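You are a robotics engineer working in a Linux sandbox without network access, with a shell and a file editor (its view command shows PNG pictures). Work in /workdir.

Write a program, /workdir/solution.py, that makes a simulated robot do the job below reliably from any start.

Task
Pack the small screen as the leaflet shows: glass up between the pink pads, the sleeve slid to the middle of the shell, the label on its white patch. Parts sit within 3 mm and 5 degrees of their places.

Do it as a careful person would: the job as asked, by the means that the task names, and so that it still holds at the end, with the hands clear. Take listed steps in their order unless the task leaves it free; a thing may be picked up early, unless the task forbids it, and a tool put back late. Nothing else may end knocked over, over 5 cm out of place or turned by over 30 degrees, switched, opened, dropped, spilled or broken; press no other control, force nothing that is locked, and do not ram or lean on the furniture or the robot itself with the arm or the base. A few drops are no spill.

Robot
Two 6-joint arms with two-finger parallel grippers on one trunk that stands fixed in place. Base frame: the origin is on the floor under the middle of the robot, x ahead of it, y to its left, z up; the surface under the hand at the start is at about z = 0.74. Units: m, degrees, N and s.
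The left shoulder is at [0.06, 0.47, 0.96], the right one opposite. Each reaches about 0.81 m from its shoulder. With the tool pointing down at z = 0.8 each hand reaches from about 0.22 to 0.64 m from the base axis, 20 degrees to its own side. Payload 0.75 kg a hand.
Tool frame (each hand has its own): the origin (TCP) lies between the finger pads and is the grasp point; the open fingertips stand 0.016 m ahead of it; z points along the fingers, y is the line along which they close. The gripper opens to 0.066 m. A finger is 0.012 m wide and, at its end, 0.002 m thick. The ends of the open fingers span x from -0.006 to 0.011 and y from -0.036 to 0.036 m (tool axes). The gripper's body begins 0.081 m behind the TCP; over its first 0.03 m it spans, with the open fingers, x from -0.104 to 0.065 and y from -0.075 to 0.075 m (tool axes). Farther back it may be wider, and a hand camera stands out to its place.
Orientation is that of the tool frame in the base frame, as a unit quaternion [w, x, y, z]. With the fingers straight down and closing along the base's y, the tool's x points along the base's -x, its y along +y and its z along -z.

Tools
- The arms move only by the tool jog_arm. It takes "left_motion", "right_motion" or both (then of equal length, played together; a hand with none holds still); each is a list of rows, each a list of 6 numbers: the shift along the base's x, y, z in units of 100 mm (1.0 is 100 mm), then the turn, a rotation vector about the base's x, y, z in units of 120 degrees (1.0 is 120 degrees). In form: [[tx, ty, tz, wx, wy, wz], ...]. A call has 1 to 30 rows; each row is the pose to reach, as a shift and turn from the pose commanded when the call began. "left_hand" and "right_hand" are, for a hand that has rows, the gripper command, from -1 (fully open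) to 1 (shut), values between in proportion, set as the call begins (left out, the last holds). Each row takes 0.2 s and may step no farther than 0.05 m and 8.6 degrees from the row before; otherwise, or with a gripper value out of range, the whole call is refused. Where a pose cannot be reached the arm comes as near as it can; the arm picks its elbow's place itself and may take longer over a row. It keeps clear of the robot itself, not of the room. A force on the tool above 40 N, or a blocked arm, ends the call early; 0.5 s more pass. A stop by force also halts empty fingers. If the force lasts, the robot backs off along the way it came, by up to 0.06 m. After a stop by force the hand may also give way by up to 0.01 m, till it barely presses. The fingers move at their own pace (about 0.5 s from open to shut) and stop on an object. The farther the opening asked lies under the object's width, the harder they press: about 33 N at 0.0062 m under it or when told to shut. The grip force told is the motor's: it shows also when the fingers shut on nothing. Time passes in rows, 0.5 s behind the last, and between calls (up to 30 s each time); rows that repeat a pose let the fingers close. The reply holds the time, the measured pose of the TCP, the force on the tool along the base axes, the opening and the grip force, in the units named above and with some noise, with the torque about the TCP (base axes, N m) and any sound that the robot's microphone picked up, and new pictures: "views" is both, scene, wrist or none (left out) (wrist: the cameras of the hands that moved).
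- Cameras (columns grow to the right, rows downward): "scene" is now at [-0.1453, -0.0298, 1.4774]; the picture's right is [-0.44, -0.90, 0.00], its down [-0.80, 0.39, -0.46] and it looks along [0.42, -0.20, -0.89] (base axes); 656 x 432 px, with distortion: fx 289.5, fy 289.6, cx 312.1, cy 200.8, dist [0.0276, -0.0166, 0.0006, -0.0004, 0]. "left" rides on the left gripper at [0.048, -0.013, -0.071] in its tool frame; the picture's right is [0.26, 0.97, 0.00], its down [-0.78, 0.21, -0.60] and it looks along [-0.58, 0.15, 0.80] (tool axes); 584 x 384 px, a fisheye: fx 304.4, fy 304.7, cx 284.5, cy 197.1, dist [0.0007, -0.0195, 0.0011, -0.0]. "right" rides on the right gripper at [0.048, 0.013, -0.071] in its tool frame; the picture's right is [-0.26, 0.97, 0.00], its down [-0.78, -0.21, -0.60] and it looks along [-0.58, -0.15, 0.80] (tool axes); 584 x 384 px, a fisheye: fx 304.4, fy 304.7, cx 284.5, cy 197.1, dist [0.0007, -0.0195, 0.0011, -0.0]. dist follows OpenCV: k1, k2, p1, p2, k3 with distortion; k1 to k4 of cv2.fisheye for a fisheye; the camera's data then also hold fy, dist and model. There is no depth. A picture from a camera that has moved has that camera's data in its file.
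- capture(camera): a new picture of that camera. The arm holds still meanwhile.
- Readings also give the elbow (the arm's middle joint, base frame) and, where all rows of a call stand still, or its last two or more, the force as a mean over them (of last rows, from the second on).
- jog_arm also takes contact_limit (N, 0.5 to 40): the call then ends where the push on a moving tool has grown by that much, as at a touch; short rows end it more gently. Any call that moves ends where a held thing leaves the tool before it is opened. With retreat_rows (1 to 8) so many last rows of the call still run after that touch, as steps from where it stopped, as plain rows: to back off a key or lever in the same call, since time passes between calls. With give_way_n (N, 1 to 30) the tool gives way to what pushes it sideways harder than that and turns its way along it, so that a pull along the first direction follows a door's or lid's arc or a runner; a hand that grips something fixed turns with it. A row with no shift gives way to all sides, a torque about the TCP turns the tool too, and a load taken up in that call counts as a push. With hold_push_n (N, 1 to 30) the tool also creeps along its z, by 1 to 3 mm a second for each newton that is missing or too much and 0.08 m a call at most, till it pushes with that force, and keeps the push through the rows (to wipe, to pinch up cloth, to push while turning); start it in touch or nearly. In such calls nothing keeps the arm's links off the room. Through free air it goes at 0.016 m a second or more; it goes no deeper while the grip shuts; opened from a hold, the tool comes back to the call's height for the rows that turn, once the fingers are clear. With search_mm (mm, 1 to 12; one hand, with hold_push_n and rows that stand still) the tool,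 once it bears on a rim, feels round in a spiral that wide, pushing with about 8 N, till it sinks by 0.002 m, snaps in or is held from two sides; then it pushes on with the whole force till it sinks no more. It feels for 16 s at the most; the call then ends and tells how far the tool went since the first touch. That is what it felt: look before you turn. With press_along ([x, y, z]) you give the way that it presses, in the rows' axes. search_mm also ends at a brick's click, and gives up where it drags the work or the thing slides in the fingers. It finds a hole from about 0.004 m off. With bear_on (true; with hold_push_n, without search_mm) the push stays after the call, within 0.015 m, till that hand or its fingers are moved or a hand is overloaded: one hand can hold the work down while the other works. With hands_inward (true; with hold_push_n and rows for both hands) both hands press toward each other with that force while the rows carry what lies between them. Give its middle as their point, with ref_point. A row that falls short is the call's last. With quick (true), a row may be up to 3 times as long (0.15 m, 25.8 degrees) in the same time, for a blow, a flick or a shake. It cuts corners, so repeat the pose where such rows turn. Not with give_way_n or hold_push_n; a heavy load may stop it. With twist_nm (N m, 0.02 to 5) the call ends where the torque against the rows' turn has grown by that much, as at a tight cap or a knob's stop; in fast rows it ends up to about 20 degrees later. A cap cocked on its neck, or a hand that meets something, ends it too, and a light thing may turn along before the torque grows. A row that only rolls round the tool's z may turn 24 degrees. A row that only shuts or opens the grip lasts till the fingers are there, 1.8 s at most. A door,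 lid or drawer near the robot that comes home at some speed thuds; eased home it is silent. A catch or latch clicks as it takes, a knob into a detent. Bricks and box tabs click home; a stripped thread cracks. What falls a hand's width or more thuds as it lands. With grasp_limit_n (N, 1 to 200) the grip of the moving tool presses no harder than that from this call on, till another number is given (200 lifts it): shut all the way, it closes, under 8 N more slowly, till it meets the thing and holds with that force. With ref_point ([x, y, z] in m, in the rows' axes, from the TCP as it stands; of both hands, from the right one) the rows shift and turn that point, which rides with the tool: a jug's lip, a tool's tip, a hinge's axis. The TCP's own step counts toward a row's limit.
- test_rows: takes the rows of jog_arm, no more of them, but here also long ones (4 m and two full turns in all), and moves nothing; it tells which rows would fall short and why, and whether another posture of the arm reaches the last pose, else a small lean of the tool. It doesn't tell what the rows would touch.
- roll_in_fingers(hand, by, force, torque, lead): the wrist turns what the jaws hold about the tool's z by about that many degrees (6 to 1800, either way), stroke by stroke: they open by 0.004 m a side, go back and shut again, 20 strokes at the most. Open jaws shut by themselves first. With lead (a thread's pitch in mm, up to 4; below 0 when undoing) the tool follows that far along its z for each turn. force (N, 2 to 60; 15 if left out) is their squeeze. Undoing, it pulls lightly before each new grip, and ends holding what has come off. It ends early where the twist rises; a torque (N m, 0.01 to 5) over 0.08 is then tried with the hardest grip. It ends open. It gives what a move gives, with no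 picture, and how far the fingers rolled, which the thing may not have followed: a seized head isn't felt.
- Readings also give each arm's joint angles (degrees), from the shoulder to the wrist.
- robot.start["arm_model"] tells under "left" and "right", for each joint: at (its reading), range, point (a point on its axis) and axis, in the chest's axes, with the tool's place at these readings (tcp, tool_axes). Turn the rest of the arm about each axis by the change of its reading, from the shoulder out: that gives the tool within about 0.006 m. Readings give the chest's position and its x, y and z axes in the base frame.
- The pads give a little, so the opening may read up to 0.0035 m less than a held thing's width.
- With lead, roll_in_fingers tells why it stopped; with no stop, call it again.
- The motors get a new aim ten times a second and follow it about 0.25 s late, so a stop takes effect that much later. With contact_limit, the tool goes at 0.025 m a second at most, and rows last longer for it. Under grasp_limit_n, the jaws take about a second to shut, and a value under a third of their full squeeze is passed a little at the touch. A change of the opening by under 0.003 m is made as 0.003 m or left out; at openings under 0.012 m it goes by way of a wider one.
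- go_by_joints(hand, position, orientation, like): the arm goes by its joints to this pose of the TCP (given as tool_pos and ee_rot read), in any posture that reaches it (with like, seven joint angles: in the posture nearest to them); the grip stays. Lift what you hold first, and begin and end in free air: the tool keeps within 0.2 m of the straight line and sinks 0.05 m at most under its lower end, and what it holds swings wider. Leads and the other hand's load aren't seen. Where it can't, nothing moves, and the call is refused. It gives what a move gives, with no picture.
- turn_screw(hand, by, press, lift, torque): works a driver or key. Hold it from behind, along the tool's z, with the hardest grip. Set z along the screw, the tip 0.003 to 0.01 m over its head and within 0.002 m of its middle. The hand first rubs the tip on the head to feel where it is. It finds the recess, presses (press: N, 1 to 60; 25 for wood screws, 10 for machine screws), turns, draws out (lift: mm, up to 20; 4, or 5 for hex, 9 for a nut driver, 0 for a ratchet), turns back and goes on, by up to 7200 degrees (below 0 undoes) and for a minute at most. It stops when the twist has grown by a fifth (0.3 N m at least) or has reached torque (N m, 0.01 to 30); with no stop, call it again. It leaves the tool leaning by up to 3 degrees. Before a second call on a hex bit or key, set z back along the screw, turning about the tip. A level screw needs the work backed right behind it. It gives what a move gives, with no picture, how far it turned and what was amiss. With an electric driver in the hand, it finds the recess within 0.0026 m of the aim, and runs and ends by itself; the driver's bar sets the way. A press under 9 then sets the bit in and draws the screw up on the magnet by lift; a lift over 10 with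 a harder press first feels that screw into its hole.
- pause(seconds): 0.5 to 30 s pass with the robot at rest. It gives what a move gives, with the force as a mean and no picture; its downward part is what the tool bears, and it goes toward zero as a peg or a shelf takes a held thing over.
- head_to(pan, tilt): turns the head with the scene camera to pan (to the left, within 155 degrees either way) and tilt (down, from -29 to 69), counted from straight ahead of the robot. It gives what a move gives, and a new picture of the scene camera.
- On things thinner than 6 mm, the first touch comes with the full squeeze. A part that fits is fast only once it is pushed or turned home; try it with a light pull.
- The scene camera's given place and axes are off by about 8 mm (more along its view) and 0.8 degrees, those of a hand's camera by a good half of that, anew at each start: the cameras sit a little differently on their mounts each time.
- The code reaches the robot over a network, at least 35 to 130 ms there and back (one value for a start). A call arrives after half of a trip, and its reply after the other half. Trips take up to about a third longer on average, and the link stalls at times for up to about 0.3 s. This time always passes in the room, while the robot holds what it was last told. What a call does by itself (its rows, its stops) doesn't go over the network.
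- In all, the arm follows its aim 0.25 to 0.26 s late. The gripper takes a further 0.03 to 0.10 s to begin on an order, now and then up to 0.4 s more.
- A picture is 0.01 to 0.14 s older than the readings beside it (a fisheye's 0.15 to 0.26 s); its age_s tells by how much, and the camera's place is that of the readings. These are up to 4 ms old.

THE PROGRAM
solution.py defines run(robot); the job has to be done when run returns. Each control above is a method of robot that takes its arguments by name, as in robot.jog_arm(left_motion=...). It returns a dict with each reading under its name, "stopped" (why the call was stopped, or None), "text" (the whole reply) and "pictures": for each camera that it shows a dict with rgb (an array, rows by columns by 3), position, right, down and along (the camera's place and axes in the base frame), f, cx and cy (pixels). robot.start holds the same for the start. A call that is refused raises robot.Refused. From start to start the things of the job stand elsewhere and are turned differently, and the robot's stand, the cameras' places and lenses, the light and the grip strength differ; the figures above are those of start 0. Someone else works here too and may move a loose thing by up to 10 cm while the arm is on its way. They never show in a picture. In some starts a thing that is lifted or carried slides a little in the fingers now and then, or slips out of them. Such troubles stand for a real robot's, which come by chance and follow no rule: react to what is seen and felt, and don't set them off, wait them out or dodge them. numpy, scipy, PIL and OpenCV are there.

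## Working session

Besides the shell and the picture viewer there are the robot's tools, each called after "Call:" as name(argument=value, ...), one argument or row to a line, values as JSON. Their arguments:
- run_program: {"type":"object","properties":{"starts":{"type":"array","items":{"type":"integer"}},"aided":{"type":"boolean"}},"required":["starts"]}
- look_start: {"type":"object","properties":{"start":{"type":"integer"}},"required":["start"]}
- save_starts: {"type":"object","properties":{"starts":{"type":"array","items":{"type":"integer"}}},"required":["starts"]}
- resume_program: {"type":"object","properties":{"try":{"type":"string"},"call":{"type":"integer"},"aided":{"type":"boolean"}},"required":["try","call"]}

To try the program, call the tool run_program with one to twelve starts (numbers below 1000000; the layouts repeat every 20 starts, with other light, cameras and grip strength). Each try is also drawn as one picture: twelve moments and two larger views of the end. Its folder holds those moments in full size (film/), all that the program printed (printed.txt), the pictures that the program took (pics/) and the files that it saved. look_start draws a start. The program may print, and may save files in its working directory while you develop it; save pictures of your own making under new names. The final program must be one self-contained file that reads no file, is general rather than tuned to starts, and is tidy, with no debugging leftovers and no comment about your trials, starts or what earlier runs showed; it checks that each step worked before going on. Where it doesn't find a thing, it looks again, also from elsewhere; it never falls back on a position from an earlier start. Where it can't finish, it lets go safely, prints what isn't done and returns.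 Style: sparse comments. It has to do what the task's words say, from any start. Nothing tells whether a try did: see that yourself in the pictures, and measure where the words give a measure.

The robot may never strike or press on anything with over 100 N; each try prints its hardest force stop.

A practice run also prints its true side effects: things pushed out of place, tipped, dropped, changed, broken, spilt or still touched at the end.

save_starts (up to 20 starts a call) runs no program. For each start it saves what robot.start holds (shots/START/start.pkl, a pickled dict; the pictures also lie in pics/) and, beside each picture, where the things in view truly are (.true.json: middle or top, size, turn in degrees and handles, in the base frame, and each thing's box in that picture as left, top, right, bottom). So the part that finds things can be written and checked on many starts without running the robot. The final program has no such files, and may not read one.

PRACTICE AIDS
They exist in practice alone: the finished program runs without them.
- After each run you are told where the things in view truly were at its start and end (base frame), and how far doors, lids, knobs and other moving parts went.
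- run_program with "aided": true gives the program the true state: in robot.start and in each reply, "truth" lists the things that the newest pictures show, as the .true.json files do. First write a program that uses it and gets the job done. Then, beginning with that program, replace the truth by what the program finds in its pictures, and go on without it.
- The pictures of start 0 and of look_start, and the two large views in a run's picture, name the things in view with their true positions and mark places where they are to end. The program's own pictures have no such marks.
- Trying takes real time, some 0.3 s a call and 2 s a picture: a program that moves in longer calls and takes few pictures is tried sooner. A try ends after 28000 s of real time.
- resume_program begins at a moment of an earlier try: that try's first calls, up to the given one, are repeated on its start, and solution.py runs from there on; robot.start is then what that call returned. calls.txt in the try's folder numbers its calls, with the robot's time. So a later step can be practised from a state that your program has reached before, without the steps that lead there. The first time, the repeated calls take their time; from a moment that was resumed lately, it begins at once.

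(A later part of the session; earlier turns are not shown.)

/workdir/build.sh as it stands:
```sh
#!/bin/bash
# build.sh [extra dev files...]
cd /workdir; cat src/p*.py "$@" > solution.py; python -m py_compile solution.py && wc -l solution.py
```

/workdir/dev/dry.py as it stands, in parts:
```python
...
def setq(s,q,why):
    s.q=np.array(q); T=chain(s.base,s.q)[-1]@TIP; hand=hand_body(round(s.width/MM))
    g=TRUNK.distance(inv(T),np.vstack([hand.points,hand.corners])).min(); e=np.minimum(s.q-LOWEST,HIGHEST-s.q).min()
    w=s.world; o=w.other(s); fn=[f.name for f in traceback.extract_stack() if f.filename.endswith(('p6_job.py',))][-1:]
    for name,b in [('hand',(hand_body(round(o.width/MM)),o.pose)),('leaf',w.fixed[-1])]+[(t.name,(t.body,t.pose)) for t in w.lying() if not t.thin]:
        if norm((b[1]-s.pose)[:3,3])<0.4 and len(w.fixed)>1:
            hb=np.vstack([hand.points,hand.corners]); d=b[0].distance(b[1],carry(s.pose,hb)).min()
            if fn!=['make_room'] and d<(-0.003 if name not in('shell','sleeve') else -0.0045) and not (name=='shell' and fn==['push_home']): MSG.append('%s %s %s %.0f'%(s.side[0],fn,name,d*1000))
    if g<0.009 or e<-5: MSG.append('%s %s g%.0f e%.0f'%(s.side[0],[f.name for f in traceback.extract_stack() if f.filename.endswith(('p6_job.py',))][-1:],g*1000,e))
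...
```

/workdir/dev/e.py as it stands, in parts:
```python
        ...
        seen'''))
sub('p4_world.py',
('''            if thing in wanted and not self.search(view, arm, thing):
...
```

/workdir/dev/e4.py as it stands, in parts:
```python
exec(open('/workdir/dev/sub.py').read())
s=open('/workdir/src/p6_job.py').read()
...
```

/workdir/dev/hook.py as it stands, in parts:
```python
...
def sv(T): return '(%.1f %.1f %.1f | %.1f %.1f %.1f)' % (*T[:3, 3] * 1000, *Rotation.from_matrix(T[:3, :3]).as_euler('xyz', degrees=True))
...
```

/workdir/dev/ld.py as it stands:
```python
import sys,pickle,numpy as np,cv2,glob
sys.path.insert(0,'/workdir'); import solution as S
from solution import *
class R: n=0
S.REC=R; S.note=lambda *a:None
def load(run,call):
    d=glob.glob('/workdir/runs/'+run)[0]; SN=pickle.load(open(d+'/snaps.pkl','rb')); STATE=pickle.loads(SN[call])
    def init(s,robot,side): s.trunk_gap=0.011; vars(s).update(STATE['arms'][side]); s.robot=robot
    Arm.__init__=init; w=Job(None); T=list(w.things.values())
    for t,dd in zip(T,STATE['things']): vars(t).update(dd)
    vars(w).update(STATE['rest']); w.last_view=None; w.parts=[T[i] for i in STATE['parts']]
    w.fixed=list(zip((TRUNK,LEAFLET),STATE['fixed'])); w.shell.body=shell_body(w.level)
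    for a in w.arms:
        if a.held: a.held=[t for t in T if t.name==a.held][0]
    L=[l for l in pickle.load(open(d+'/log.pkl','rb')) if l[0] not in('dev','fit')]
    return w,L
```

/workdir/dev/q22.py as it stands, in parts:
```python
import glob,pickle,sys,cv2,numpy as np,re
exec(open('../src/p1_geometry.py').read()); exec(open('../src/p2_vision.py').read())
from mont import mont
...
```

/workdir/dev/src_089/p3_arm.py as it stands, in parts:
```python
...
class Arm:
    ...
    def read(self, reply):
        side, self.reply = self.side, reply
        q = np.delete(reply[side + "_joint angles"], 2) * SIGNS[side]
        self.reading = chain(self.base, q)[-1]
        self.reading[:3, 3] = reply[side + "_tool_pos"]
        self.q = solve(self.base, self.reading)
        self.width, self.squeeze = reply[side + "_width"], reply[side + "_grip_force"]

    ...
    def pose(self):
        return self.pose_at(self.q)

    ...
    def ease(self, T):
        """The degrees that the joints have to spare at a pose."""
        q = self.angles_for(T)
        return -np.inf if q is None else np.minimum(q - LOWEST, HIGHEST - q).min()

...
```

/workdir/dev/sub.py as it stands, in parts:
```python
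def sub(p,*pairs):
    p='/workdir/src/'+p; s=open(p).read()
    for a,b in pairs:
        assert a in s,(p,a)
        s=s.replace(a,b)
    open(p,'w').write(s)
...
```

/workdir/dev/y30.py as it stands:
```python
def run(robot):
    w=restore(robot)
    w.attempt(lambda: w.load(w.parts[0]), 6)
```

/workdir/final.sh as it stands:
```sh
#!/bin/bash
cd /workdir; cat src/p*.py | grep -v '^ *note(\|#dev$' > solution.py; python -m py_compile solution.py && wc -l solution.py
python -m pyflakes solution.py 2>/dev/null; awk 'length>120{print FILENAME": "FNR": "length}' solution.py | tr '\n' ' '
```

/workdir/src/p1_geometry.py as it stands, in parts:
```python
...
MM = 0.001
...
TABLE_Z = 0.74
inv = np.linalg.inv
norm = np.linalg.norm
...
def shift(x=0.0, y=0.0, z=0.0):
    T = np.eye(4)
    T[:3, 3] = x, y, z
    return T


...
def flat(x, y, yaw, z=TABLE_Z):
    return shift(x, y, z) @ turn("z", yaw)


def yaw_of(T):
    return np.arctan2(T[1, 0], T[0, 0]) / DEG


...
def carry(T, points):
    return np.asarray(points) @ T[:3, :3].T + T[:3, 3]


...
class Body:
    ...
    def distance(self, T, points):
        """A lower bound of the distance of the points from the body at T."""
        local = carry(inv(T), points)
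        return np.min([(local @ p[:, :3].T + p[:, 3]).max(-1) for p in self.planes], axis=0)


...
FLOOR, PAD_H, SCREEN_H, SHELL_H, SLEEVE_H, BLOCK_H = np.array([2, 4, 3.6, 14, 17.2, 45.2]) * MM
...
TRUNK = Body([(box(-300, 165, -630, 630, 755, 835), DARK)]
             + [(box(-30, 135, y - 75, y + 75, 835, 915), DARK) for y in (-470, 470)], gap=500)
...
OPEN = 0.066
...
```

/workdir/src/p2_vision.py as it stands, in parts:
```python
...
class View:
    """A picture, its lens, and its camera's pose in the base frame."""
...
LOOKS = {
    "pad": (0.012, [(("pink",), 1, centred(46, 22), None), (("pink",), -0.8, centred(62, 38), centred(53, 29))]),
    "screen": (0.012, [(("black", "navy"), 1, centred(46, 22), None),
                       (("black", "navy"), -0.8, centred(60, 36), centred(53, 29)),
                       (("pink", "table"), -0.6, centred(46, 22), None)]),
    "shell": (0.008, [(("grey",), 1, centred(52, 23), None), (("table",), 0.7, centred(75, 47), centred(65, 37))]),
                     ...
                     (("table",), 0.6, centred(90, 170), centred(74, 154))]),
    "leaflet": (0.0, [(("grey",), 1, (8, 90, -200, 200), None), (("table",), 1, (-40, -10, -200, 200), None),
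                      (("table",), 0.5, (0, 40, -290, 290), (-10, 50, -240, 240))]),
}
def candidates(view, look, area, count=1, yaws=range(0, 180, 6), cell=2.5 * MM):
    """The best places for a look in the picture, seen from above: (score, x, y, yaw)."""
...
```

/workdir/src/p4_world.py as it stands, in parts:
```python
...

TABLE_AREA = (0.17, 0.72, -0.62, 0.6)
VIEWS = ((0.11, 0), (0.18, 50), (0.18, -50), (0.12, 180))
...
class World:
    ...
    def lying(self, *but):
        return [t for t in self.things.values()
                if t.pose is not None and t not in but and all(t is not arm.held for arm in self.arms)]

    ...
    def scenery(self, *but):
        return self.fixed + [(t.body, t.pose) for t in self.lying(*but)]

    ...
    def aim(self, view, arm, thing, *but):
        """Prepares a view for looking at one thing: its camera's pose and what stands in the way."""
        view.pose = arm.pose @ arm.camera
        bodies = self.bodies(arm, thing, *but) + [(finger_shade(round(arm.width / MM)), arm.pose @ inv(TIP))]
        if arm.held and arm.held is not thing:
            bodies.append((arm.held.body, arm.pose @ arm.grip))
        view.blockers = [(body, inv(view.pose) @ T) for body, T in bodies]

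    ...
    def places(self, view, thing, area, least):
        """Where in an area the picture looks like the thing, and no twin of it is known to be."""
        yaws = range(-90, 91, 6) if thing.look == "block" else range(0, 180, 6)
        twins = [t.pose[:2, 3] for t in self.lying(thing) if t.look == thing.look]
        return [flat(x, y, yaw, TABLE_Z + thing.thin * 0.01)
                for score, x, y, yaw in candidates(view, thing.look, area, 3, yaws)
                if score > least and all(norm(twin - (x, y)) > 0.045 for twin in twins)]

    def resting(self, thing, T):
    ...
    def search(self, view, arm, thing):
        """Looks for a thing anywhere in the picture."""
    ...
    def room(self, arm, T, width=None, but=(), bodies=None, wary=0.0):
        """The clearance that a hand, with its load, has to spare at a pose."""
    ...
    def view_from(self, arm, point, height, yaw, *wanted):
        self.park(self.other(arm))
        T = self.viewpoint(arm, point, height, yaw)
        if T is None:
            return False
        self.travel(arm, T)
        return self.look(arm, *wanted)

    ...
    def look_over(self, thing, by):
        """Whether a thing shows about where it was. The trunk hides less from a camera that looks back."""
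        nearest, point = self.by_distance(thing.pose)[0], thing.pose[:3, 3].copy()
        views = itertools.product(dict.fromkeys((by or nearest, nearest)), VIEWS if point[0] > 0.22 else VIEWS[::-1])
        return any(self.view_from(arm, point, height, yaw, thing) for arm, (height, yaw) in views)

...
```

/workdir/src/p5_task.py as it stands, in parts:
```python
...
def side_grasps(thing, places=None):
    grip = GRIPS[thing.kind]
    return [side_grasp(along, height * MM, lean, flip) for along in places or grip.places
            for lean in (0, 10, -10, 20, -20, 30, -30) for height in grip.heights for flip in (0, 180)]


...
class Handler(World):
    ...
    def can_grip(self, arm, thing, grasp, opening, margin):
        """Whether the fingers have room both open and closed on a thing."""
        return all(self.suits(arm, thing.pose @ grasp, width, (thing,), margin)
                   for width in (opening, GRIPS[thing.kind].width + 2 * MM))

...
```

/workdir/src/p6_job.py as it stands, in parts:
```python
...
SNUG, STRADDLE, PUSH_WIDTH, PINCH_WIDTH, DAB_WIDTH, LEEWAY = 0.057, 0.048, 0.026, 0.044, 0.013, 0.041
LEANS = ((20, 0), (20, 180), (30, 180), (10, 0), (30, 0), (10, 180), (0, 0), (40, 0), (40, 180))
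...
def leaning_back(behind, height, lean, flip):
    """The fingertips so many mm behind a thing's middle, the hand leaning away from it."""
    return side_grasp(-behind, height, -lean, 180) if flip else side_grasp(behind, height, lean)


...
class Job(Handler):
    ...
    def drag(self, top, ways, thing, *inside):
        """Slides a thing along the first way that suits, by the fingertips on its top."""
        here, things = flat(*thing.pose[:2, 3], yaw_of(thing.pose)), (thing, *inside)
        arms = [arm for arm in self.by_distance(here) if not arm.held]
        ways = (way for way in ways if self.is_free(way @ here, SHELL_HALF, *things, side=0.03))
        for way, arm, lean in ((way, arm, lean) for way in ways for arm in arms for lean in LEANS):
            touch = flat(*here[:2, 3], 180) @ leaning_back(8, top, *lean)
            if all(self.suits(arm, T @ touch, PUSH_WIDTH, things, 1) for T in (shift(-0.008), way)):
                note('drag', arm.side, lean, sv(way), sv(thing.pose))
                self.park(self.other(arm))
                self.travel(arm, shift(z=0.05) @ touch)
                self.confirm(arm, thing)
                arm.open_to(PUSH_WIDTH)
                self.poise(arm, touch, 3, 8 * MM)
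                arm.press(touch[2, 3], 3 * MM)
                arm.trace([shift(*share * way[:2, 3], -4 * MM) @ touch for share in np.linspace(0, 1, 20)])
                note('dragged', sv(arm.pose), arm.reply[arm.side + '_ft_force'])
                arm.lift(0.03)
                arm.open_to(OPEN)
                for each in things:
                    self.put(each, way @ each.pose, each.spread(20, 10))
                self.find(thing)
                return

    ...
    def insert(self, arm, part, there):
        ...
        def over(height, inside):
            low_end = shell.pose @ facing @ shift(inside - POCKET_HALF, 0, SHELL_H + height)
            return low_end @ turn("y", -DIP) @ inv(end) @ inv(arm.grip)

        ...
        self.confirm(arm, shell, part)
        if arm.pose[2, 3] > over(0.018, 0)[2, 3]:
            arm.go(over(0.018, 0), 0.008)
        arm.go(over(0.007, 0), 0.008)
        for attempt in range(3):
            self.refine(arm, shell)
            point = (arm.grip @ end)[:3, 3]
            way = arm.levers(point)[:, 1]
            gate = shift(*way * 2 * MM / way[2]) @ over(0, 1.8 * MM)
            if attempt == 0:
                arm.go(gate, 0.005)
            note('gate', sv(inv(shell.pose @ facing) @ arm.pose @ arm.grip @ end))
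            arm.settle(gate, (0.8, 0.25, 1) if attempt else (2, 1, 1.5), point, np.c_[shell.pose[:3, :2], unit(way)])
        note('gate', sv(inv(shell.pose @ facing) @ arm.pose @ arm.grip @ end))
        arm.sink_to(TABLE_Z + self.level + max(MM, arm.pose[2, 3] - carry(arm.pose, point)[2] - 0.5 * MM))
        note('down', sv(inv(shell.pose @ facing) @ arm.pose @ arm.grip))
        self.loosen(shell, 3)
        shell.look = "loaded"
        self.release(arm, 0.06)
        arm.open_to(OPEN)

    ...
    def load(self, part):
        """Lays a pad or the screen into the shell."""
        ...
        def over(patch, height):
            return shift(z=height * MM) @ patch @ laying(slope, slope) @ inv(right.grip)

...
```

```bash
cd /workdir/src; python - <<'E'
exec(open('/workdir/dev/sub.py').read())
sub('p4_world.py',('''        """Where in an area the picture looks like the thing, and no twin of it is known to be."""
        yaws = range(-90, 91, 6) if thing.look == "block" else range(0, 180, 6)
        twins = [t.pose[:2, 3] for t in self.lying(thing) if t.look == thing.look]
        return [flat(x, y, yaw, TABLE_Z + thing.thin * 0.01)
                for score, x, y, yaw in candidates(view, thing.look, area, 3, yaws)
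                if score > least and all(norm(twin - (x, y)) > 0.045 for twin in twins)]
''','''        """Where in an area the picture looks like the thing, and neither a twin of it nor the leaflet is."""
        yaws = range(-90, 91, 6) if thing.look == "block" else range(0, 180, 6)
        twins = [t.pose[:2, 3] for t in self.lying(thing) if t.look == thing.look]
        return [flat(x, y, yaw, TABLE_Z + thing.thin * 0.01)
                for score, x, y, yaw in candidates(view, thing.look, area, 3, yaws)
                if score > (least / 2.5 if view.fisheye and x < UNDER_TRUNK else least)
                and all(norm(twin - (x, y)) > 0.045 for twin in twins)
                and all(body.distance(T, np.array([x, y, TABLE_Z])) > 0.015 for body, T in self.fixed[1:])]
'''),
("TABLE_AREA = (0.17, 0.72, -0.62, 0.6)","TABLE_AREA, UNDER_TRUNK = (0.17, 0.72, -0.62, 0.6), 0.22"),
("        views = itertools.product(dict.fromkeys((by or nearest, nearest)), VIEWS if point[0] > 0.22 else VIEWS[::-1])\n        return any(self.view_from(arm, point, height, yaw, thing) for arm, (height, yaw) in views)",
 "        return any(self.view_from(arm, point, height, yaw, thing) for arm in dict.fromkeys((by or nearest, nearest))\n                   for height, yaw in (VIEWS[::-1] if point[0] < UNDER_TRUNK else VIEWS))"))
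sub('p6_job.py',("over(0, 1.8 * MM)","over(0, 2 * MM - self.level / 16)"),("(0.8, 0.25, 1) if attempt","(0.6, 0.25, 1) if attempt"))
E
cd ..; ./build.sh dev/hook.py; cd dev; cat > g6.py <<'E'
from ld import *
S.note=lambda *a:print(*a)
for call in (79,106,124,149):
    w,L=load('097_start128',call); side=list(L[call-64][2]['pictures'])[0]; v=View(L[call-64][2]['pictures'][side]); arm=getattr(w,side); w.aim(v,arm,w.shell)
    print(call,w.search(v,arm,w.shell))
    if call<110:
        here=flat(*w.shell.pose[:2,3],yaw_of(w.shell.pose))
        print('grip',any(w.can_grip(a,w.shell,g,OPEN,1) for a in w.arms for g in side_grasps(w.shell)))
        for a in w.arms: print(a.side,[(l,round(a.ease(T)),round(1000*w.room(a,T,PUSH_WIDTH,(w.shell,),w.scenery(w.shell),MM))) for l in LEANS for T in [shift(-0.008)@flat(*here[:2,3],180)@leaning_back(8,FLOOR,*l)]])
print(sv(w.fixed[1][1]),[w.fixed[1][0].distance(w.fixed[1][1],np.array([x,y,TABLE_Z])) for x,y in((.557,-.041),(.711,-.056))])
E
python g6.py
```

```text
2133 solution.py
      hyp (192.6 14.5 740.0 | 0.0 0.0 108.0) q 0.20 n 49 (181.3 16.5 742.4 | 1.6 1.3 102.1)
      hyp (182.6 54.5 740.0 | 0.0 0.0 102.0) q 0.98 n 57 (176.1 40.5 742.5 | 3.5 -1.2 100.1)
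    l shell      q 0.98 n  57 d 268 chi 203.8 inn (-39.8 88.9 2.7 | 5.1 -1.6 -1.1) REJECTED
    l shell      q 0.98 n  57 d 268 chi   1.9 inn (-12.2 9.6 2.7 | 5.1 -1.6 -2.2) (176.3 40.3 740.0 | 0.0 0.0 100.8)
79 True
grip False
left [((20, 0), 26, -10), ((20, 180), 25, -12), ((30, 180), 21, -8), ((10, 0), 29, -20), ((30, 0), 22, -7), ((10, 180), 28, -18), ((0, 0), 31, -28), ((40, 0), 17, -6), ((40, 180), 16, -6)]
right [((20, 0), 13, -20), ((20, 180), 13, -19), ((30, 180), 8, -12), ((10, 0), 17, -30), ((30, 0), 9, -12), ((10, 180), 16, -29), ((0, 0), 19, -40), ((40, 0), 3, -11), ((40, 180), 2, -11)]
      hyp (187.1 36.1 740.0 | 0.0 0.0 102.0) q 0.96 n 74 (177.1 40.6 743.0 | 2.2 -1.0 100.6)
    l shell      q 0.96 n  74 d 348 chi   1.4 inn (6.6 8.8 3.7 | 3.4 -1.5 -1.7) (177.0 40.3 740.0 | -0.0 0.0 101.2)
106 True
grip False
left [((20, 0), 26, -9), ((20, 180), 25, -12), ((30, 180), 21, -7), ((10, 0), 29, -19), ((30, 0), 22, -6), ((10, 180), 28, -17), ((0, 0), 31, -27), ((40, 0), 17, -5), ((40, 180), 16, -5)]
right [((20, 0), 13, -19), ((20, 180), 13, -18), ((30, 180), 8, -11), ((10, 0), 16, -29), ((30, 0), 9, -10), ((10, 180), 16, -28), ((0, 0), 18, -39), ((40, 0), 3, -10), ((40, 180), 2, -11)]
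124 False
      hyp (711.2 -56.2 740.0 | 0.0 0.0 -6.0) q 0.42 n 76 (719.9 -53.3 739.7 | -2.8 0.1 -4.5)
      hyp (671.2 -53.7 740.0 | 0.0 0.0 -6.0) q 0.63 n 133 (661.7 -48.8 740.0 | -3.0 0.0 -4.4)
      hyp (751.2 -58.7 740.0 | 0.0 0.0 -6.0) q 0.62 n 136 (741.6 -55.0 740.0 | -3.0 0.1 -4.5)
149 False
(520.0 185.0 740.0 | 0.0 0.0 0.0) [np.float64(0.011000000000000731), np.float64(0.026000000000000717)]
```

```bash
cd /workdir/dev; cat > g7.py <<'E'
from ld import *
import json,re
truth={}
for p in glob.glob('/workdir/shots/*/**/*.true.json',recursive=True):
    s=int(re.search(r'shots/(\d+)',p)[1]); J=json.load(open(p)); J=J if isinstance(J,list) else J.get('things',J)
    for t in (J if isinstance(J,list) else J.values()):
        if 'leaflet' in str(t.get('name','')): truth[s%20]=t
print(list(truth.values())[0])
old=S.LOOKS['leaflet']; new=(0.0,[(("grey",),1,(8,90,-212,212),None),(("table",),1,(-40,-10,-200,200),None),(("table",),0.5,(0,40,-270,270),(-10,50,-222,222))])
done=set(); E=[]
for d in sorted(glob.glob('/workdir/runs/096*')+glob.glob('/workdir/runs/08[59]*')):
    s=int(d.split('start')[1])%20
    if s not in truth or s in done: continue
    done.add(s); L=pickle.load(open(d+'/log.pkl','rb')); v=View(next(o for n,k,o in L if n=='head_to')['pictures']['scene']); v.blockers=[(TRUNK,inv(v.pose))]
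    t=truth[s]; m=t.get('middle'); yaw=[x for k,x in t.items() if 'turn' in k][0]+90; out=[]
    for look in (old,new):
        S.LOOKS['leaflet']=look; sc,x,y,a=candidates(v,'leaflet',(0.4,0.76,-0.4,0.4),1,range(-72,73,4),5*MM)[0]
        out+=[sc,*(carry(inv(flat(x,y,a)),[*m[:2],TABLE_Z])[:2]*1000),a-yaw]
    print(s,np.round(out,2)); E.append(out)
print(np.mean(E,0).round(1),np.std(E,0).round(1))
E
python g7.py
```

```text
{'name': 'sleeve leaflet', 'centre': [0.596, 0.151, 0.873], 'size': [0.42, 0.193, 0.265], 'yaw': -89.0, 'tilt': 0, 'foot_top_z': [0.74, 1.005], 'box': [-41, 85, 303, 426]}Traceback (most recent call last):
  File "/workdir/dev/g7.py", line 15, in <module>
    t=truth[s]; m=t.get('middle'); yaw=[x for k,x in t.items() if 'turn' in k][0]+90; out=[]
                                       ~~~~~~~~~~~~~~~~~~~~~~~~~~~~~~~~~~~~~~~^^^
IndexError: list index out of range
```

```bash
cd /workdir/dev; sed -i "s/m=t.get('middle'); yaw=\[x for k,x in t.items() if 'turn' in k\]\[0\]+90/m=t['centre']; yaw=t['yaw']+90/" g7.py; python g7.py
```

```text
{'name': 'sleeve leaflet', 'centre': [0.596, 0.151, 0.873], 'size': [0.42, 0.193, 0.265], 'yaw': -89.0, 'tilt': 0, 'foot_top_z': [0.74, 1.005], 'box': [-41, 85, 303, 426]}
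0 [  0.91 120.5  -10.28   2.     0.9  118.72   5.43   2.  ]
1 [ 0.91 85.14  0.94 -2.    0.89 84.1  15.9  -2.  ]
4 [  0.92 122.14  11.87  -1.     0.91 120.36  27.58  -1.  ]
6 [  0.9   99.   -13.     2.     0.88  99.     2.     2.  ]
8 [  0.91  96.   -19.    -1.     0.91  96.     1.    -1.  ]
11 [  0.88 100.41 -12.03   3.     0.87 101.45   2.93   3.  ]
14 [  0.84  85.69 -27.69   5.     0.83  85.01 -11.89   5.  ]
15 [  0.9  101.02 -21.27  -2.     0.89 103.11  -6.41  -2.  ]
18 [  0.89  98.07 -26.22  -2.     0.88 101.66  -5.92  -2.  ]
19 [ 0.91 94.23 -8.78  2.    0.9  92.46  6.93  2.  ]
2 [ 0.91 93.91 -4.56  0.    0.91 94.61  5.41  0.  ]
5 [  0.92  87.19 -33.46  -1.     0.92  89.28 -18.61  -1.  ]
7 [  0.89  84.54 -19.15   1.     0.88  83.15   0.8    1.  ]
9 [  0.88 101.63  -9.61  -2.     0.87 104.43 -20.02   2.  ]
10 [  0.92 110.3  -10.15  -1.     0.91 108.53   5.56  -1.  ]
12 [ 0.92 88.68 -7.8   0.    0.91 90.39 -3.1   0.  ]
13 [  0.89  97.42 -31.36  -1.     0.89  96.71 -10.76  -1.  ]
16 [  0.9  100.88 -22.26   0.     0.89 102.97  -7.4    0.  ]
17 [  0.92  94.37 -18.31   1.     0.91  96.46  -3.46   1.  ]
[  0.9  98.  -14.8   0.2   0.9  98.3  -0.7   0.4] [ 0.  10.3 11.   1.9  0.  10.1 11.   1.9]
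```

```bash
cd /workdir/src; python - <<'E'
exec(open('/workdir/dev/sub.py').read())
sub('p2_vision.py',("(8, 90, -200, 200)","(8, 90, -212, 212)"),("(0, 40, -290, 290), (-10, 50, -240, 240)","(0, 40, -270, 270), (-10, 50, -222, 222)"))
sub('p6_job.py',("touch = flat(*here[:2, 3], 180) @ leaning_back(8, top, *lean)","touch = flat(*here[:2, 3], 180) @ leaning_back(np.clip(198 - here[0, 3] / MM, 8, 22), top, *lean)"))
E
cd ../dev; python res.py 096_start128 64 y30.py
```

```text
2150 solution.py
```

Call:
resume_program(
  try="096_start128",
  call=64,
)

```text
start 128: the program ran to its end; ended at 254 s after 94 calls; force stops 0; side effects: none; picture: runs/099_start128/film.png
truly, at the start (base frame, m): moulded screen shell middle [0.25, 0.096, 0.747], turned -78.0 degrees; foam pad middle [0.32, 0.265, 0.756], turned 27.0 degrees; small phone screen middle [0.277, 0.35, 0.756], turned 27.0 degrees; foam pad middle [0.234, 0.434, 0.756], turned 27.0 degrees; card sleeve middle [0.352, -0.092, 0.749], turned 32.0 degrees; sleeve label middle [0.447, -0.285, 0.785], turned 5.0 degrees; ribbed pad rest middle [0.277, 0.35, 0.747], turned -63.0 degrees; sleeve leaflet middle [0.596, 0.152, 0.873], turned -89.0 degrees; label block middle [0.473, -0.282, 0.762], turned -85.0 degrees
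truly, at the end (base frame, m): moulded screen shell middle [0.315, 0.031, 0.747], turned -59.0 degrees; foam pad middle [0.315, 0.031, 0.744], turned -59.0 degrees; small phone screen middle [0.277, 0.35, 0.756], turned 27.0 degrees; foam pad middle [0.234, 0.434, 0.756], turned 27.0 degrees; card sleeve middle [0.352, -0.092, 0.749], turned 32.0 degrees; sleeve label middle [0.447, -0.285, 0.785], turned 5.0 degrees; sleeve leaflet middle [0.596, 0.152, 0.873], turned -89.0 degrees; ribbed pad rest middle [0.277, 0.35, 0.747], turned -63.0 degrees; label block middle [0.473, -0.282, 0.762], turned -85.0 degrees
```

```bash
cd /workdir; rm -rf dev/src_099; cp -r src dev/src_099; ./final.sh; ./build.sh dev/hook.py; df -h /workdir | tail -1
```

```text
2009 solution.py
2133 solution.py
/dev/vda        252G   15G   67G  18% /
```

Call:
run_program(
  starts=[140,141,142,144,145,146,148,150,151,153,156,159],
)

```text
start 140: the program ran to its end; ended at 766 s after 503 calls; force stops 0; side effects: none; picture: runs/100_start140/film.png
truly, at the start (base frame, m): moulded screen shell middle [0.388, -0.142, 0.747], turned -178.0 degrees; foam pad middle [0.439, 0.03, 0.756], turned 17.0 degrees; small phone screen middle [0.41, 0.121, 0.756], turned 17.0 degrees; foam pad middle [0.382, 0.211, 0.756], turned 17.0 degrees; card sleeve middle [0.432, -0.275, 0.749], turned -21.0 degrees; sleeve label middle [0.295, -0.397, 0.785], turned 20.0 degrees; ribbed pad rest middle [0.41, 0.121, 0.747], turned -73.0 degrees; label block middle [0.32, -0.388, 0.762], turned -70.0 degrees; sleeve leaflet middle [0.68, -0.005, 0.873], turned -80.0 degrees
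truly, at the end (base frame, m): moulded screen shell middle [0.354, -0.112, 0.748], turned 115.0 degrees; foam pad middle [0.354, -0.111, 0.752], turned -65.0 degrees; card sleeve middle [0.353, -0.111, 0.749], turned 115.0 degrees; sleeve label middle [0.355, -0.111, 0.757], turned 116.0 degrees; label block middle [0.351, -0.377, 0.762], turned -69.0 degrees; ribbed pad rest middle [0.41, 0.121, 0.747], turned -73.0 degrees
label (-1.0 -1.7 0.0 | 0.0 0.0 1.0)
label (-1.0 -1.7 0.0 | 0.0 0.0 1.0)

start 141: the program ran to its end; ended at 796 s after 506 calls; force stops 0; side effects: none; picture: runs/100_start141/film.png
truly, at the start (base frame, m): moulded screen shell middle [0.25, -0.128, 0.747], turned 9.0 degrees; foam pad middle [0.385, 0.027, 0.756], turned 21.0 degrees; small phone screen middle [0.351, 0.116, 0.756], turned 21.0 degrees; foam pad middle [0.316, 0.204, 0.756], turned 21.0 degrees; card sleeve middle [0.394, -0.143, 0.749], turned 5.0 degrees; sleeve label middle [0.437, -0.359, 0.785], turned -2.0 degrees; ribbed pad rest middle [0.351, 0.116, 0.747], turned -69.0 degrees; sleeve leaflet middle [0.615, 0.01, 0.873], turned -92.0 degrees; label block middle [0.464, -0.36, 0.762], turned -92.0 degrees
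truly, at the end (base frame, m): moulded screen shell middle [0.283, -0.156, 0.748], turned -70.0 degrees; foam pad middle [0.283, -0.157, 0.752], turned -70.0 degrees; card sleeve middle [0.282, -0.156, 0.749], turned -70.0 degrees; sleeve label middle [0.282, -0.155, 0.757], turned 108.0 degrees; label block middle [0.463, -0.36, 0.762], turned -91.0 degrees; ribbed pad rest middle [0.351, 0.116, 0.747], turned -69.0 degrees; sealed ampelvo carton middle [0.717, 0.435, 0.791], turned -93.0 degrees
Trying again, since the sleeve is not where it was.
label (-0.0 -0.3 -0.0 | 0.0 0.0 -1.0)
label (-0.0 -0.3 0.0 | 0.0 0.0 -1.0)

start 142: the program ran to its end; ended at 824 s after 524 calls; force stops 0; side effects: none; picture: runs/100_start142/film.png
truly, at the start (base frame, m): moulded screen shell middle [0.364, -0.063, 0.747], turned -175.0 degrees; foam pad middle [0.393, 0.128, 0.756], turned -22.0 degrees; small phone screen middle [0.427, 0.216, 0.756], turned -22.0 degrees; foam pad middle [0.462, 0.305, 0.756], turned -22.0 degrees; card sleeve middle [0.43, -0.239, 0.749], turned -26.0 degrees; sleeve label middle [0.416, -0.428, 0.785], turned 11.0 degrees; ribbed pad rest middle [0.427, 0.216, 0.747], turned -112.0 degrees; label block middle [0.442, -0.423, 0.762], turned -79.0 degrees; sleeve leaflet middle [0.689, -0.028, 0.873], turned -86.0 degrees
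truly, at the end (base frame, m): moulded screen shell middle [0.35, -0.088, 0.748], turned 117.0 degrees; foam pad middle [0.35, -0.087, 0.752], turned -63.0 degrees; card sleeve middle [0.351, -0.089, 0.749], turned 117.0 degrees; sleeve label middle [0.35, -0.089, 0.757], turned 117.0 degrees; label block middle [0.442, -0.423, 0.762], turned -79.0 degrees; ribbed pad rest middle [0.427, 0.216, 0.747], turned -112.0 degrees
label (-0.0 1.5 -0.0 | -0.0 0.0 0.0)
label (0.0 1.0 -0.0 | 0.0 0.0 0.0)

start 144: the program ran to its end; ended at 821 s after 552 calls; force stops 0; side effects: none; picture: runs/100_start144/film.png
truly, at the start (base frame, m): moulded screen shell middle [0.437, -0.071, 0.747], turned -48.0 degrees; foam pad middle [0.436, 0.07, 0.756], turned 12.0 degrees; small phone screen middle [0.416, 0.162, 0.756], turned 12.0 degrees; foam pad middle [0.395, 0.255, 0.756], turned 12.0 degrees; card sleeve middle [0.284, -0.12, 0.749], turned -118.0 degrees; sleeve label middle [0.31, -0.373, 0.785], turned -10.0 degrees; ribbed pad rest middle [0.416, 0.162, 0.747], turned -78.0 degrees; label block middle [0.337, -0.378, 0.762], turned -100.0 degrees; sleeve leaflet middle [0.672, -0.158, 0.873], turned -77.0 degrees
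truly, at the end (base frame, m): moulded screen shell middle [0.357, -0.069, 0.748], turned 120.0 degrees; foam pad middle [0.356, -0.069, 0.752], turned -60.0 degrees; card sleeve middle [0.357, -0.069, 0.749], turned 120.0 degrees; sleeve label middle [0.356, -0.069, 0.757], turned 117.0 degrees; label block middle [0.371, -0.383, 0.762], turned -99.0 degrees; ribbed pad rest middle [0.416, 0.162, 0.747], turned -78.0 degrees
label (0.5 0.8 0.0 | 0.0 0.0 -2.0)
label (0.5 0.8 0.0 | 0.0 0.0 -2.0)

start 145: the program ran to its end; ended at 853 s after 542 calls; force stops 0; side effects: none; picture: runs/100_start145/film.png
truly, at the start (base frame, m): moulded screen shell middle [0.44, -0.028, 0.747], turned 22.0 degrees; foam pad middle [0.417, 0.123, 0.756], turned -1.0 degrees; small phone screen middle [0.419, 0.218, 0.756], turned -1.0 degrees; foam pad middle [0.421, 0.313, 0.756], turned -1.0 degrees; card sleeve middle [0.353, -0.157, 0.749], turned -28.0 degrees; sleeve label middle [0.397, -0.411, 0.785], turned 7.0 degrees; label block middle [0.423, -0.408, 0.762], turned -83.0 degrees; ribbed pad rest middle [0.419, 0.218, 0.747], turned -91.0 degrees; sleeve leaflet middle [0.666, 0.079, 0.873], turned -81.0 degrees
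truly, at the end (base frame, m): moulded screen shell middle [0.37, -0.084, 0.748], turned -61.0 degrees; foam pad middle [0.37, -0.083, 0.752], turned -61.0 degrees; card sleeve middle [0.37, -0.084, 0.749], turned 119.0 degrees; sleeve label middle [0.37, -0.084, 0.757], turned 118.0 degrees; label block middle [0.423, -0.408, 0.762], turned -83.0 degrees; ribbed pad rest middle [0.419, 0.218, 0.747], turned -91.0 degrees
Trying again, since the sleeve is not where it was.
label (0.0 0.2 0.0 | 0.0 0.0 -1.0)
label (0.0 0.2 -0.0 | 0.0 0.0 -1.0)

start 146: the program ran to its end; ended at 1524 s after 917 calls; force stops 0; side effects: none; picture: runs/100_start146/film.png
truly, at the start (base frame, m): moulded screen shell middle [0.348, -0.098, 0.747], turned 144.0 degrees; foam pad middle [0.326, 0.077, 0.756], turned -14.0 degrees; small phone screen middle [0.349, 0.17, 0.756], turned -14.0 degrees; foam pad middle [0.371, 0.262, 0.756], turned -14.0 degrees; card sleeve middle [0.454, -0.276, 0.749], turned -82.0 degrees; sleeve label middle [0.307, -0.394, 0.785], turned 1.0 degrees; ribbed pad rest middle [0.349, 0.17, 0.747], turned -104.0 degrees; label block middle [0.334, -0.393, 0.762], turned -89.0 degrees; sleeve leaflet middle [0.614, -0.058, 0.873], turned -92.0 degrees
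truly, at the end (base frame, m): moulded screen shell middle [0.317, -0.171, 0.748], turned 124.0 degrees; foam pad middle [0.317, -0.172, 0.752], turned -56.0 degrees; card sleeve middle [0.317, -0.172, 0.749], turned 124.0 degrees; sleeve label middle [0.316, -0.173, 0.757], turned 124.0 degrees; label block middle [0.369, -0.393, 0.762], turned -89.0 degrees; ribbed pad rest middle [0.349, 0.17, 0.747], turned -104.0 degrees
Trying again, since the right arm was stopped: stopped in row 8 (right hand): the held thing left the tool; the commanded pose is now the measured one.
Trying again, since the sleeve is not at the shell's middle.
Trying again, since the shell has moved.
Trying again, since the sleeve is not where it was.
Trying again, since the shell has moved.
Trying again, since the right arm was stopped: stopped in row 5 (right hand): the held thing left the tool; the commanded pose is now the measured one.
label (-1.0 1.0 0.0 | -0.0 0.0 0.0)
label (-0.5 1.0 0.0 | -0.0 0.0 0.0)

start 148: the program ran to its end; ended at 809 s after 498 calls; force stops 0; side effects: none; picture: runs/100_start148/film.png
truly, at the start (base frame, m): moulded screen shell middle [0.25, 0.096, 0.747], turned -78.0 degrees; foam pad middle [0.32, 0.265, 0.756], turned 27.0 degrees; small phone screen middle [0.277, 0.35, 0.756], turned 27.0 degrees; foam pad middle [0.234, 0.434, 0.756], turned 27.0 degrees; card sleeve middle [0.352, -0.092, 0.749], turned 32.0 degrees; sleeve label middle [0.446, -0.285, 0.785], turned 5.0 degrees; ribbed pad rest middle [0.277, 0.35, 0.747], turned -63.0 degrees; sleeve leaflet middle [0.596, 0.151, 0.873], turned -89.0 degrees; label block middle [0.473, -0.283, 0.762], turned -85.0 degrees
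truly, at the end (base frame, m): moulded screen shell middle [0.374, -0.064, 0.748], turned 120.0 degrees; foam pad middle [0.373, -0.064, 0.752], turned 120.0 degrees; card sleeve middle [0.374, -0.065, 0.749], turned -60.0 degrees; sleeve label middle [0.374, -0.065, 0.757], turned 120.0 degrees; ribbed pad rest middle [0.277, 0.35, 0.747], turned -63.0 degrees; label block middle [0.473, -0.283, 0.762], turned -85.0 degrees; sealed ampelvo carton middle [0.717, 0.535, 0.791], turned -93.0 degrees; sleeve leaflet middle [0.596, 0.151, 0.873], turned -89.0 degrees
label (-0.5 -0.3 -0.0 | 0.0 0.0 -1.0)
label (-0.0 -0.3 0.0 | 0.0 0.0 -1.0)

start 150: the program ran to its end; ended at 725 s after 477 calls; force stops 0; side effects: none; picture: runs/100_start150/film.png
truly, at the start (base frame, m): moulded screen shell middle [0.477, -0.067, 0.747], turned -166.0 degrees; foam pad middle [0.339, 0.114, 0.756], turned 3.0 degrees; small phone screen middle [0.334, 0.209, 0.756], turned 3.0 degrees; foam pad middle [0.329, 0.304, 0.756], turned 3.0 degrees; card sleeve middle [0.346, -0.222, 0.749], turned 70.0 degrees; sleeve label middle [0.412, -0.363, 0.785], turned -25.0 degrees; label block middle [0.436, -0.375, 0.762], turned -115.0 degrees; ribbed pad rest middle [0.334, 0.209, 0.747], turned -87.0 degrees; sleeve leaflet middle [0.715, 0.007, 0.873], turned -77.0 degrees
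truly, at the end (base frame, m): moulded screen shell middle [0.372, -0.133, 0.748], turned 116.0 degrees; foam pad middle [0.372, -0.132, 0.752], turned -64.0 degrees; card sleeve middle [0.372, -0.133, 0.749], turned -63.0 degrees; sleeve label middle [0.372, -0.133, 0.757], turned 117.0 degrees; label block middle [0.436, -0.375, 0.762], turned -115.0 degrees; ribbed pad rest middle [0.334, 0.209, 0.747], turned -87.0 degrees
label (-0.5 -0.2 0.0 | 0.0 0.0 1.0)
label (-0.5 -0.2 0.0 | 0.0 0.0 1.0)

start 151: the program ran to its end; ended at 1041 s after 617 calls; force stops 0; side effects: none; picture: runs/100_start151/film.png
truly, at the start (base frame, m): moulded screen shell middle [0.34, -0.211, 0.747], turned -145.0 degrees; foam pad middle [0.323, 0.018, 0.756], turned -14.0 degrees; small phone screen middle [0.347, 0.11, 0.756], turned -14.0 degrees; foam pad middle [0.37, 0.202, 0.756], turned -14.0 degrees; card sleeve middle [0.48, -0.356, 0.749], turned 124.0 degrees; sleeve label middle [0.331, -0.468, 0.785], turned -11.0 degrees; ribbed pad rest middle [0.347, 0.11, 0.747], turned -104.0 degrees; sleeve leaflet middle [0.586, -0.07, 0.873], turned -89.0 degrees; label block middle [0.357, -0.473, 0.762], turned -101.0 degrees
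truly, at the end (base frame, m): moulded screen shell middle [0.295, -0.119, 0.748], turned 125.0 degrees; small phone screen middle [0.295, -0.119, 0.749], turned 125.0 degrees; foam pad middle [0.295, -0.119, 0.752], turned 125.0 degrees; card sleeve middle [0.295, -0.119, 0.749], turned -56.0 degrees; sleeve label middle [0.294, -0.119, 0.757], turned 124.0 degrees; label block middle [0.357, -0.473, 0.762], turned -101.0 degrees; ribbed pad rest middle [0.347, 0.11, 0.747], turned -104.0 degrees
Trying again, since the first pad has slipped.
Trying again, since the sleeve is not where it was.
label (1.0 0.5 -0.0 | -0.0 0.0 0.0)
label (1.0 0.5 0.0 | 0.0 0.0 -0.0)

start 153: the program ran to its end; ended at 846 s after 547 calls; force stops 0; side effects: none; picture: runs/100_start153/film.png
truly, at the start (base frame, m): moulded screen shell middle [0.377, -0.078, 0.747], turned 12.0 degrees; foam pad middle [0.314, 0.119, 0.756], turned 14.0 degrees; small phone screen middle [0.291, 0.212, 0.756], turned 14.0 degrees; foam pad middle [0.268, 0.304, 0.756], turned 14.0 degrees; card sleeve middle [0.341, -0.24, 0.749], turned -62.0 degrees; sleeve label middle [0.347, -0.413, 0.785], turned -18.0 degrees; ribbed pad rest middle [0.291, 0.212, 0.747], turned -76.0 degrees; label block middle [0.373, -0.421, 0.762], turned -108.0 degrees; sleeve leaflet middle [0.63, -0.057, 0.873], turned -105.0 degrees
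truly, at the end (base frame, m): moulded screen shell middle [0.367, -0.133, 0.748], turned -63.0 degrees; foam pad middle [0.367, -0.134, 0.752], turned -63.0 degrees; card sleeve middle [0.368, -0.134, 0.749], turned 117.0 degrees; sleeve label middle [0.369, -0.133, 0.757], turned 117.0 degrees; label block middle [0.373, -0.421, 0.762], turned -108.0 degrees; ribbed pad rest middle [0.291, 0.212, 0.747], turned -76.0 degrees; sealed ampelvo carton middle [0.717, 0.435, 0.791], turned -92.0 degrees; sealed ampelvo carton middle [0.723, 0.57, 0.791], turned -88.0 degrees
label (-0.0 -1.5 -0.0 | 0.0 0.0 0.0)
label (-0.0 -1.5 0.0 | -0.0 0.0 -0.0)

start 156: the program ran to its end; ended at 896 s after 586 calls; force stops 0; side effects: none; picture: runs/100_start156/film.png
truly, at the start (base frame, m): moulded screen shell middle [0.486, -0.048, 0.747], turned 8.0 degrees; foam pad middle [0.382, 0.127, 0.756], turned -5.0 degrees; small phone screen middle [0.39, 0.221, 0.756], turned -5.0 degrees; foam pad middle [0.399, 0.316, 0.756], turned -5.0 degrees; card sleeve middle [0.358, -0.089, 0.749], turned 97.0 degrees; sleeve label middle [0.349, -0.391, 0.785], turned -21.0 degrees; ribbed pad rest middle [0.39, 0.221, 0.747], turned -95.0 degrees; label block middle [0.374, -0.4, 0.762], turned -111.0 degrees; sleeve leaflet middle [0.688, -0.028, 0.873], turned -82.0 degrees
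truly, at the end (base frame, m): moulded screen shell middle [0.261, -0.163, 0.748], turned -89.0 degrees; small phone screen middle [0.261, -0.163, 0.749], turned 91.0 degrees; foam pad middle [0.261, -0.164, 0.752], turned 91.0 degrees; card sleeve middle [0.261, -0.163, 0.749], turned -88.0 degrees; sleeve label middle [0.261, -0.163, 0.757], turned 94.0 degrees; label block middle [0.374, -0.4, 0.762], turned -111.0 degrees; ribbed pad rest middle [0.39, 0.221, 0.747], turned -95.0 degrees
label (-0.5 0.2 -0.0 | -0.0 -0.0 2.0)
label (-0.5 0.5 -0.0 | 0.0 0.0 3.0)

start 159: the program ran to its end; ended at 1334 s after 887 calls; force stops 0; side effects: none; picture: runs/100_start159/film.png
truly, at the start (base frame, m): moulded screen shell middle [0.398, -0.197, 0.747], turned -68.0 degrees; foam pad middle [0.394, 0.013, 0.756], turned 2.0 degrees; small phone screen middle [0.39, 0.108, 0.756], turned 2.0 degrees; foam pad middle [0.387, 0.203, 0.756], turned 2.0 degrees; card sleeve middle [0.352, -0.386, 0.749], turned 76.0 degrees; sleeve label middle [0.45, -0.479, 0.785], turned 1.0 degrees; ribbed pad rest middle [0.39, 0.108, 0.747], turned -88.0 degrees; label block middle [0.477, -0.478, 0.762], turned -89.0 degrees; sleeve leaflet middle [0.669, -0.079, 0.873], turned -80.0 degrees
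truly, at the end (base frame, m): moulded screen shell middle [0.27, -0.149, 0.748], turned 92.0 degrees; foam pad middle [0.271, -0.149, 0.752], turned -88.0 degrees; card sleeve middle [0.27, -0.149, 0.749], turned -88.0 degrees; sleeve label middle [0.268, -0.15, 0.757], turned 90.0 degrees; label block middle [0.477, -0.478, 0.762], turned -89.0 degrees; ribbed pad rest middle [0.39, 0.108, 0.747], turned -88.0 degrees
Trying again, since the right arm was stopped: stopped in row 8 (right hand): the held thing left the tool; the commanded pose is now the measured one.
Trying again, since the first pad does not lie in the shell.
Trying again, since the left arm was stopped: stopped in row 2 (left hand): the held thing left the tool; the commanded pose is now the measured one.
Trying again, since the sleeve is not where it was.
label (-1.0 1.7 0.0 | 0.0 0.0 -1.0)
label (-0.9 1.8 0.0 | 0.0 0.0 -2.0)
```

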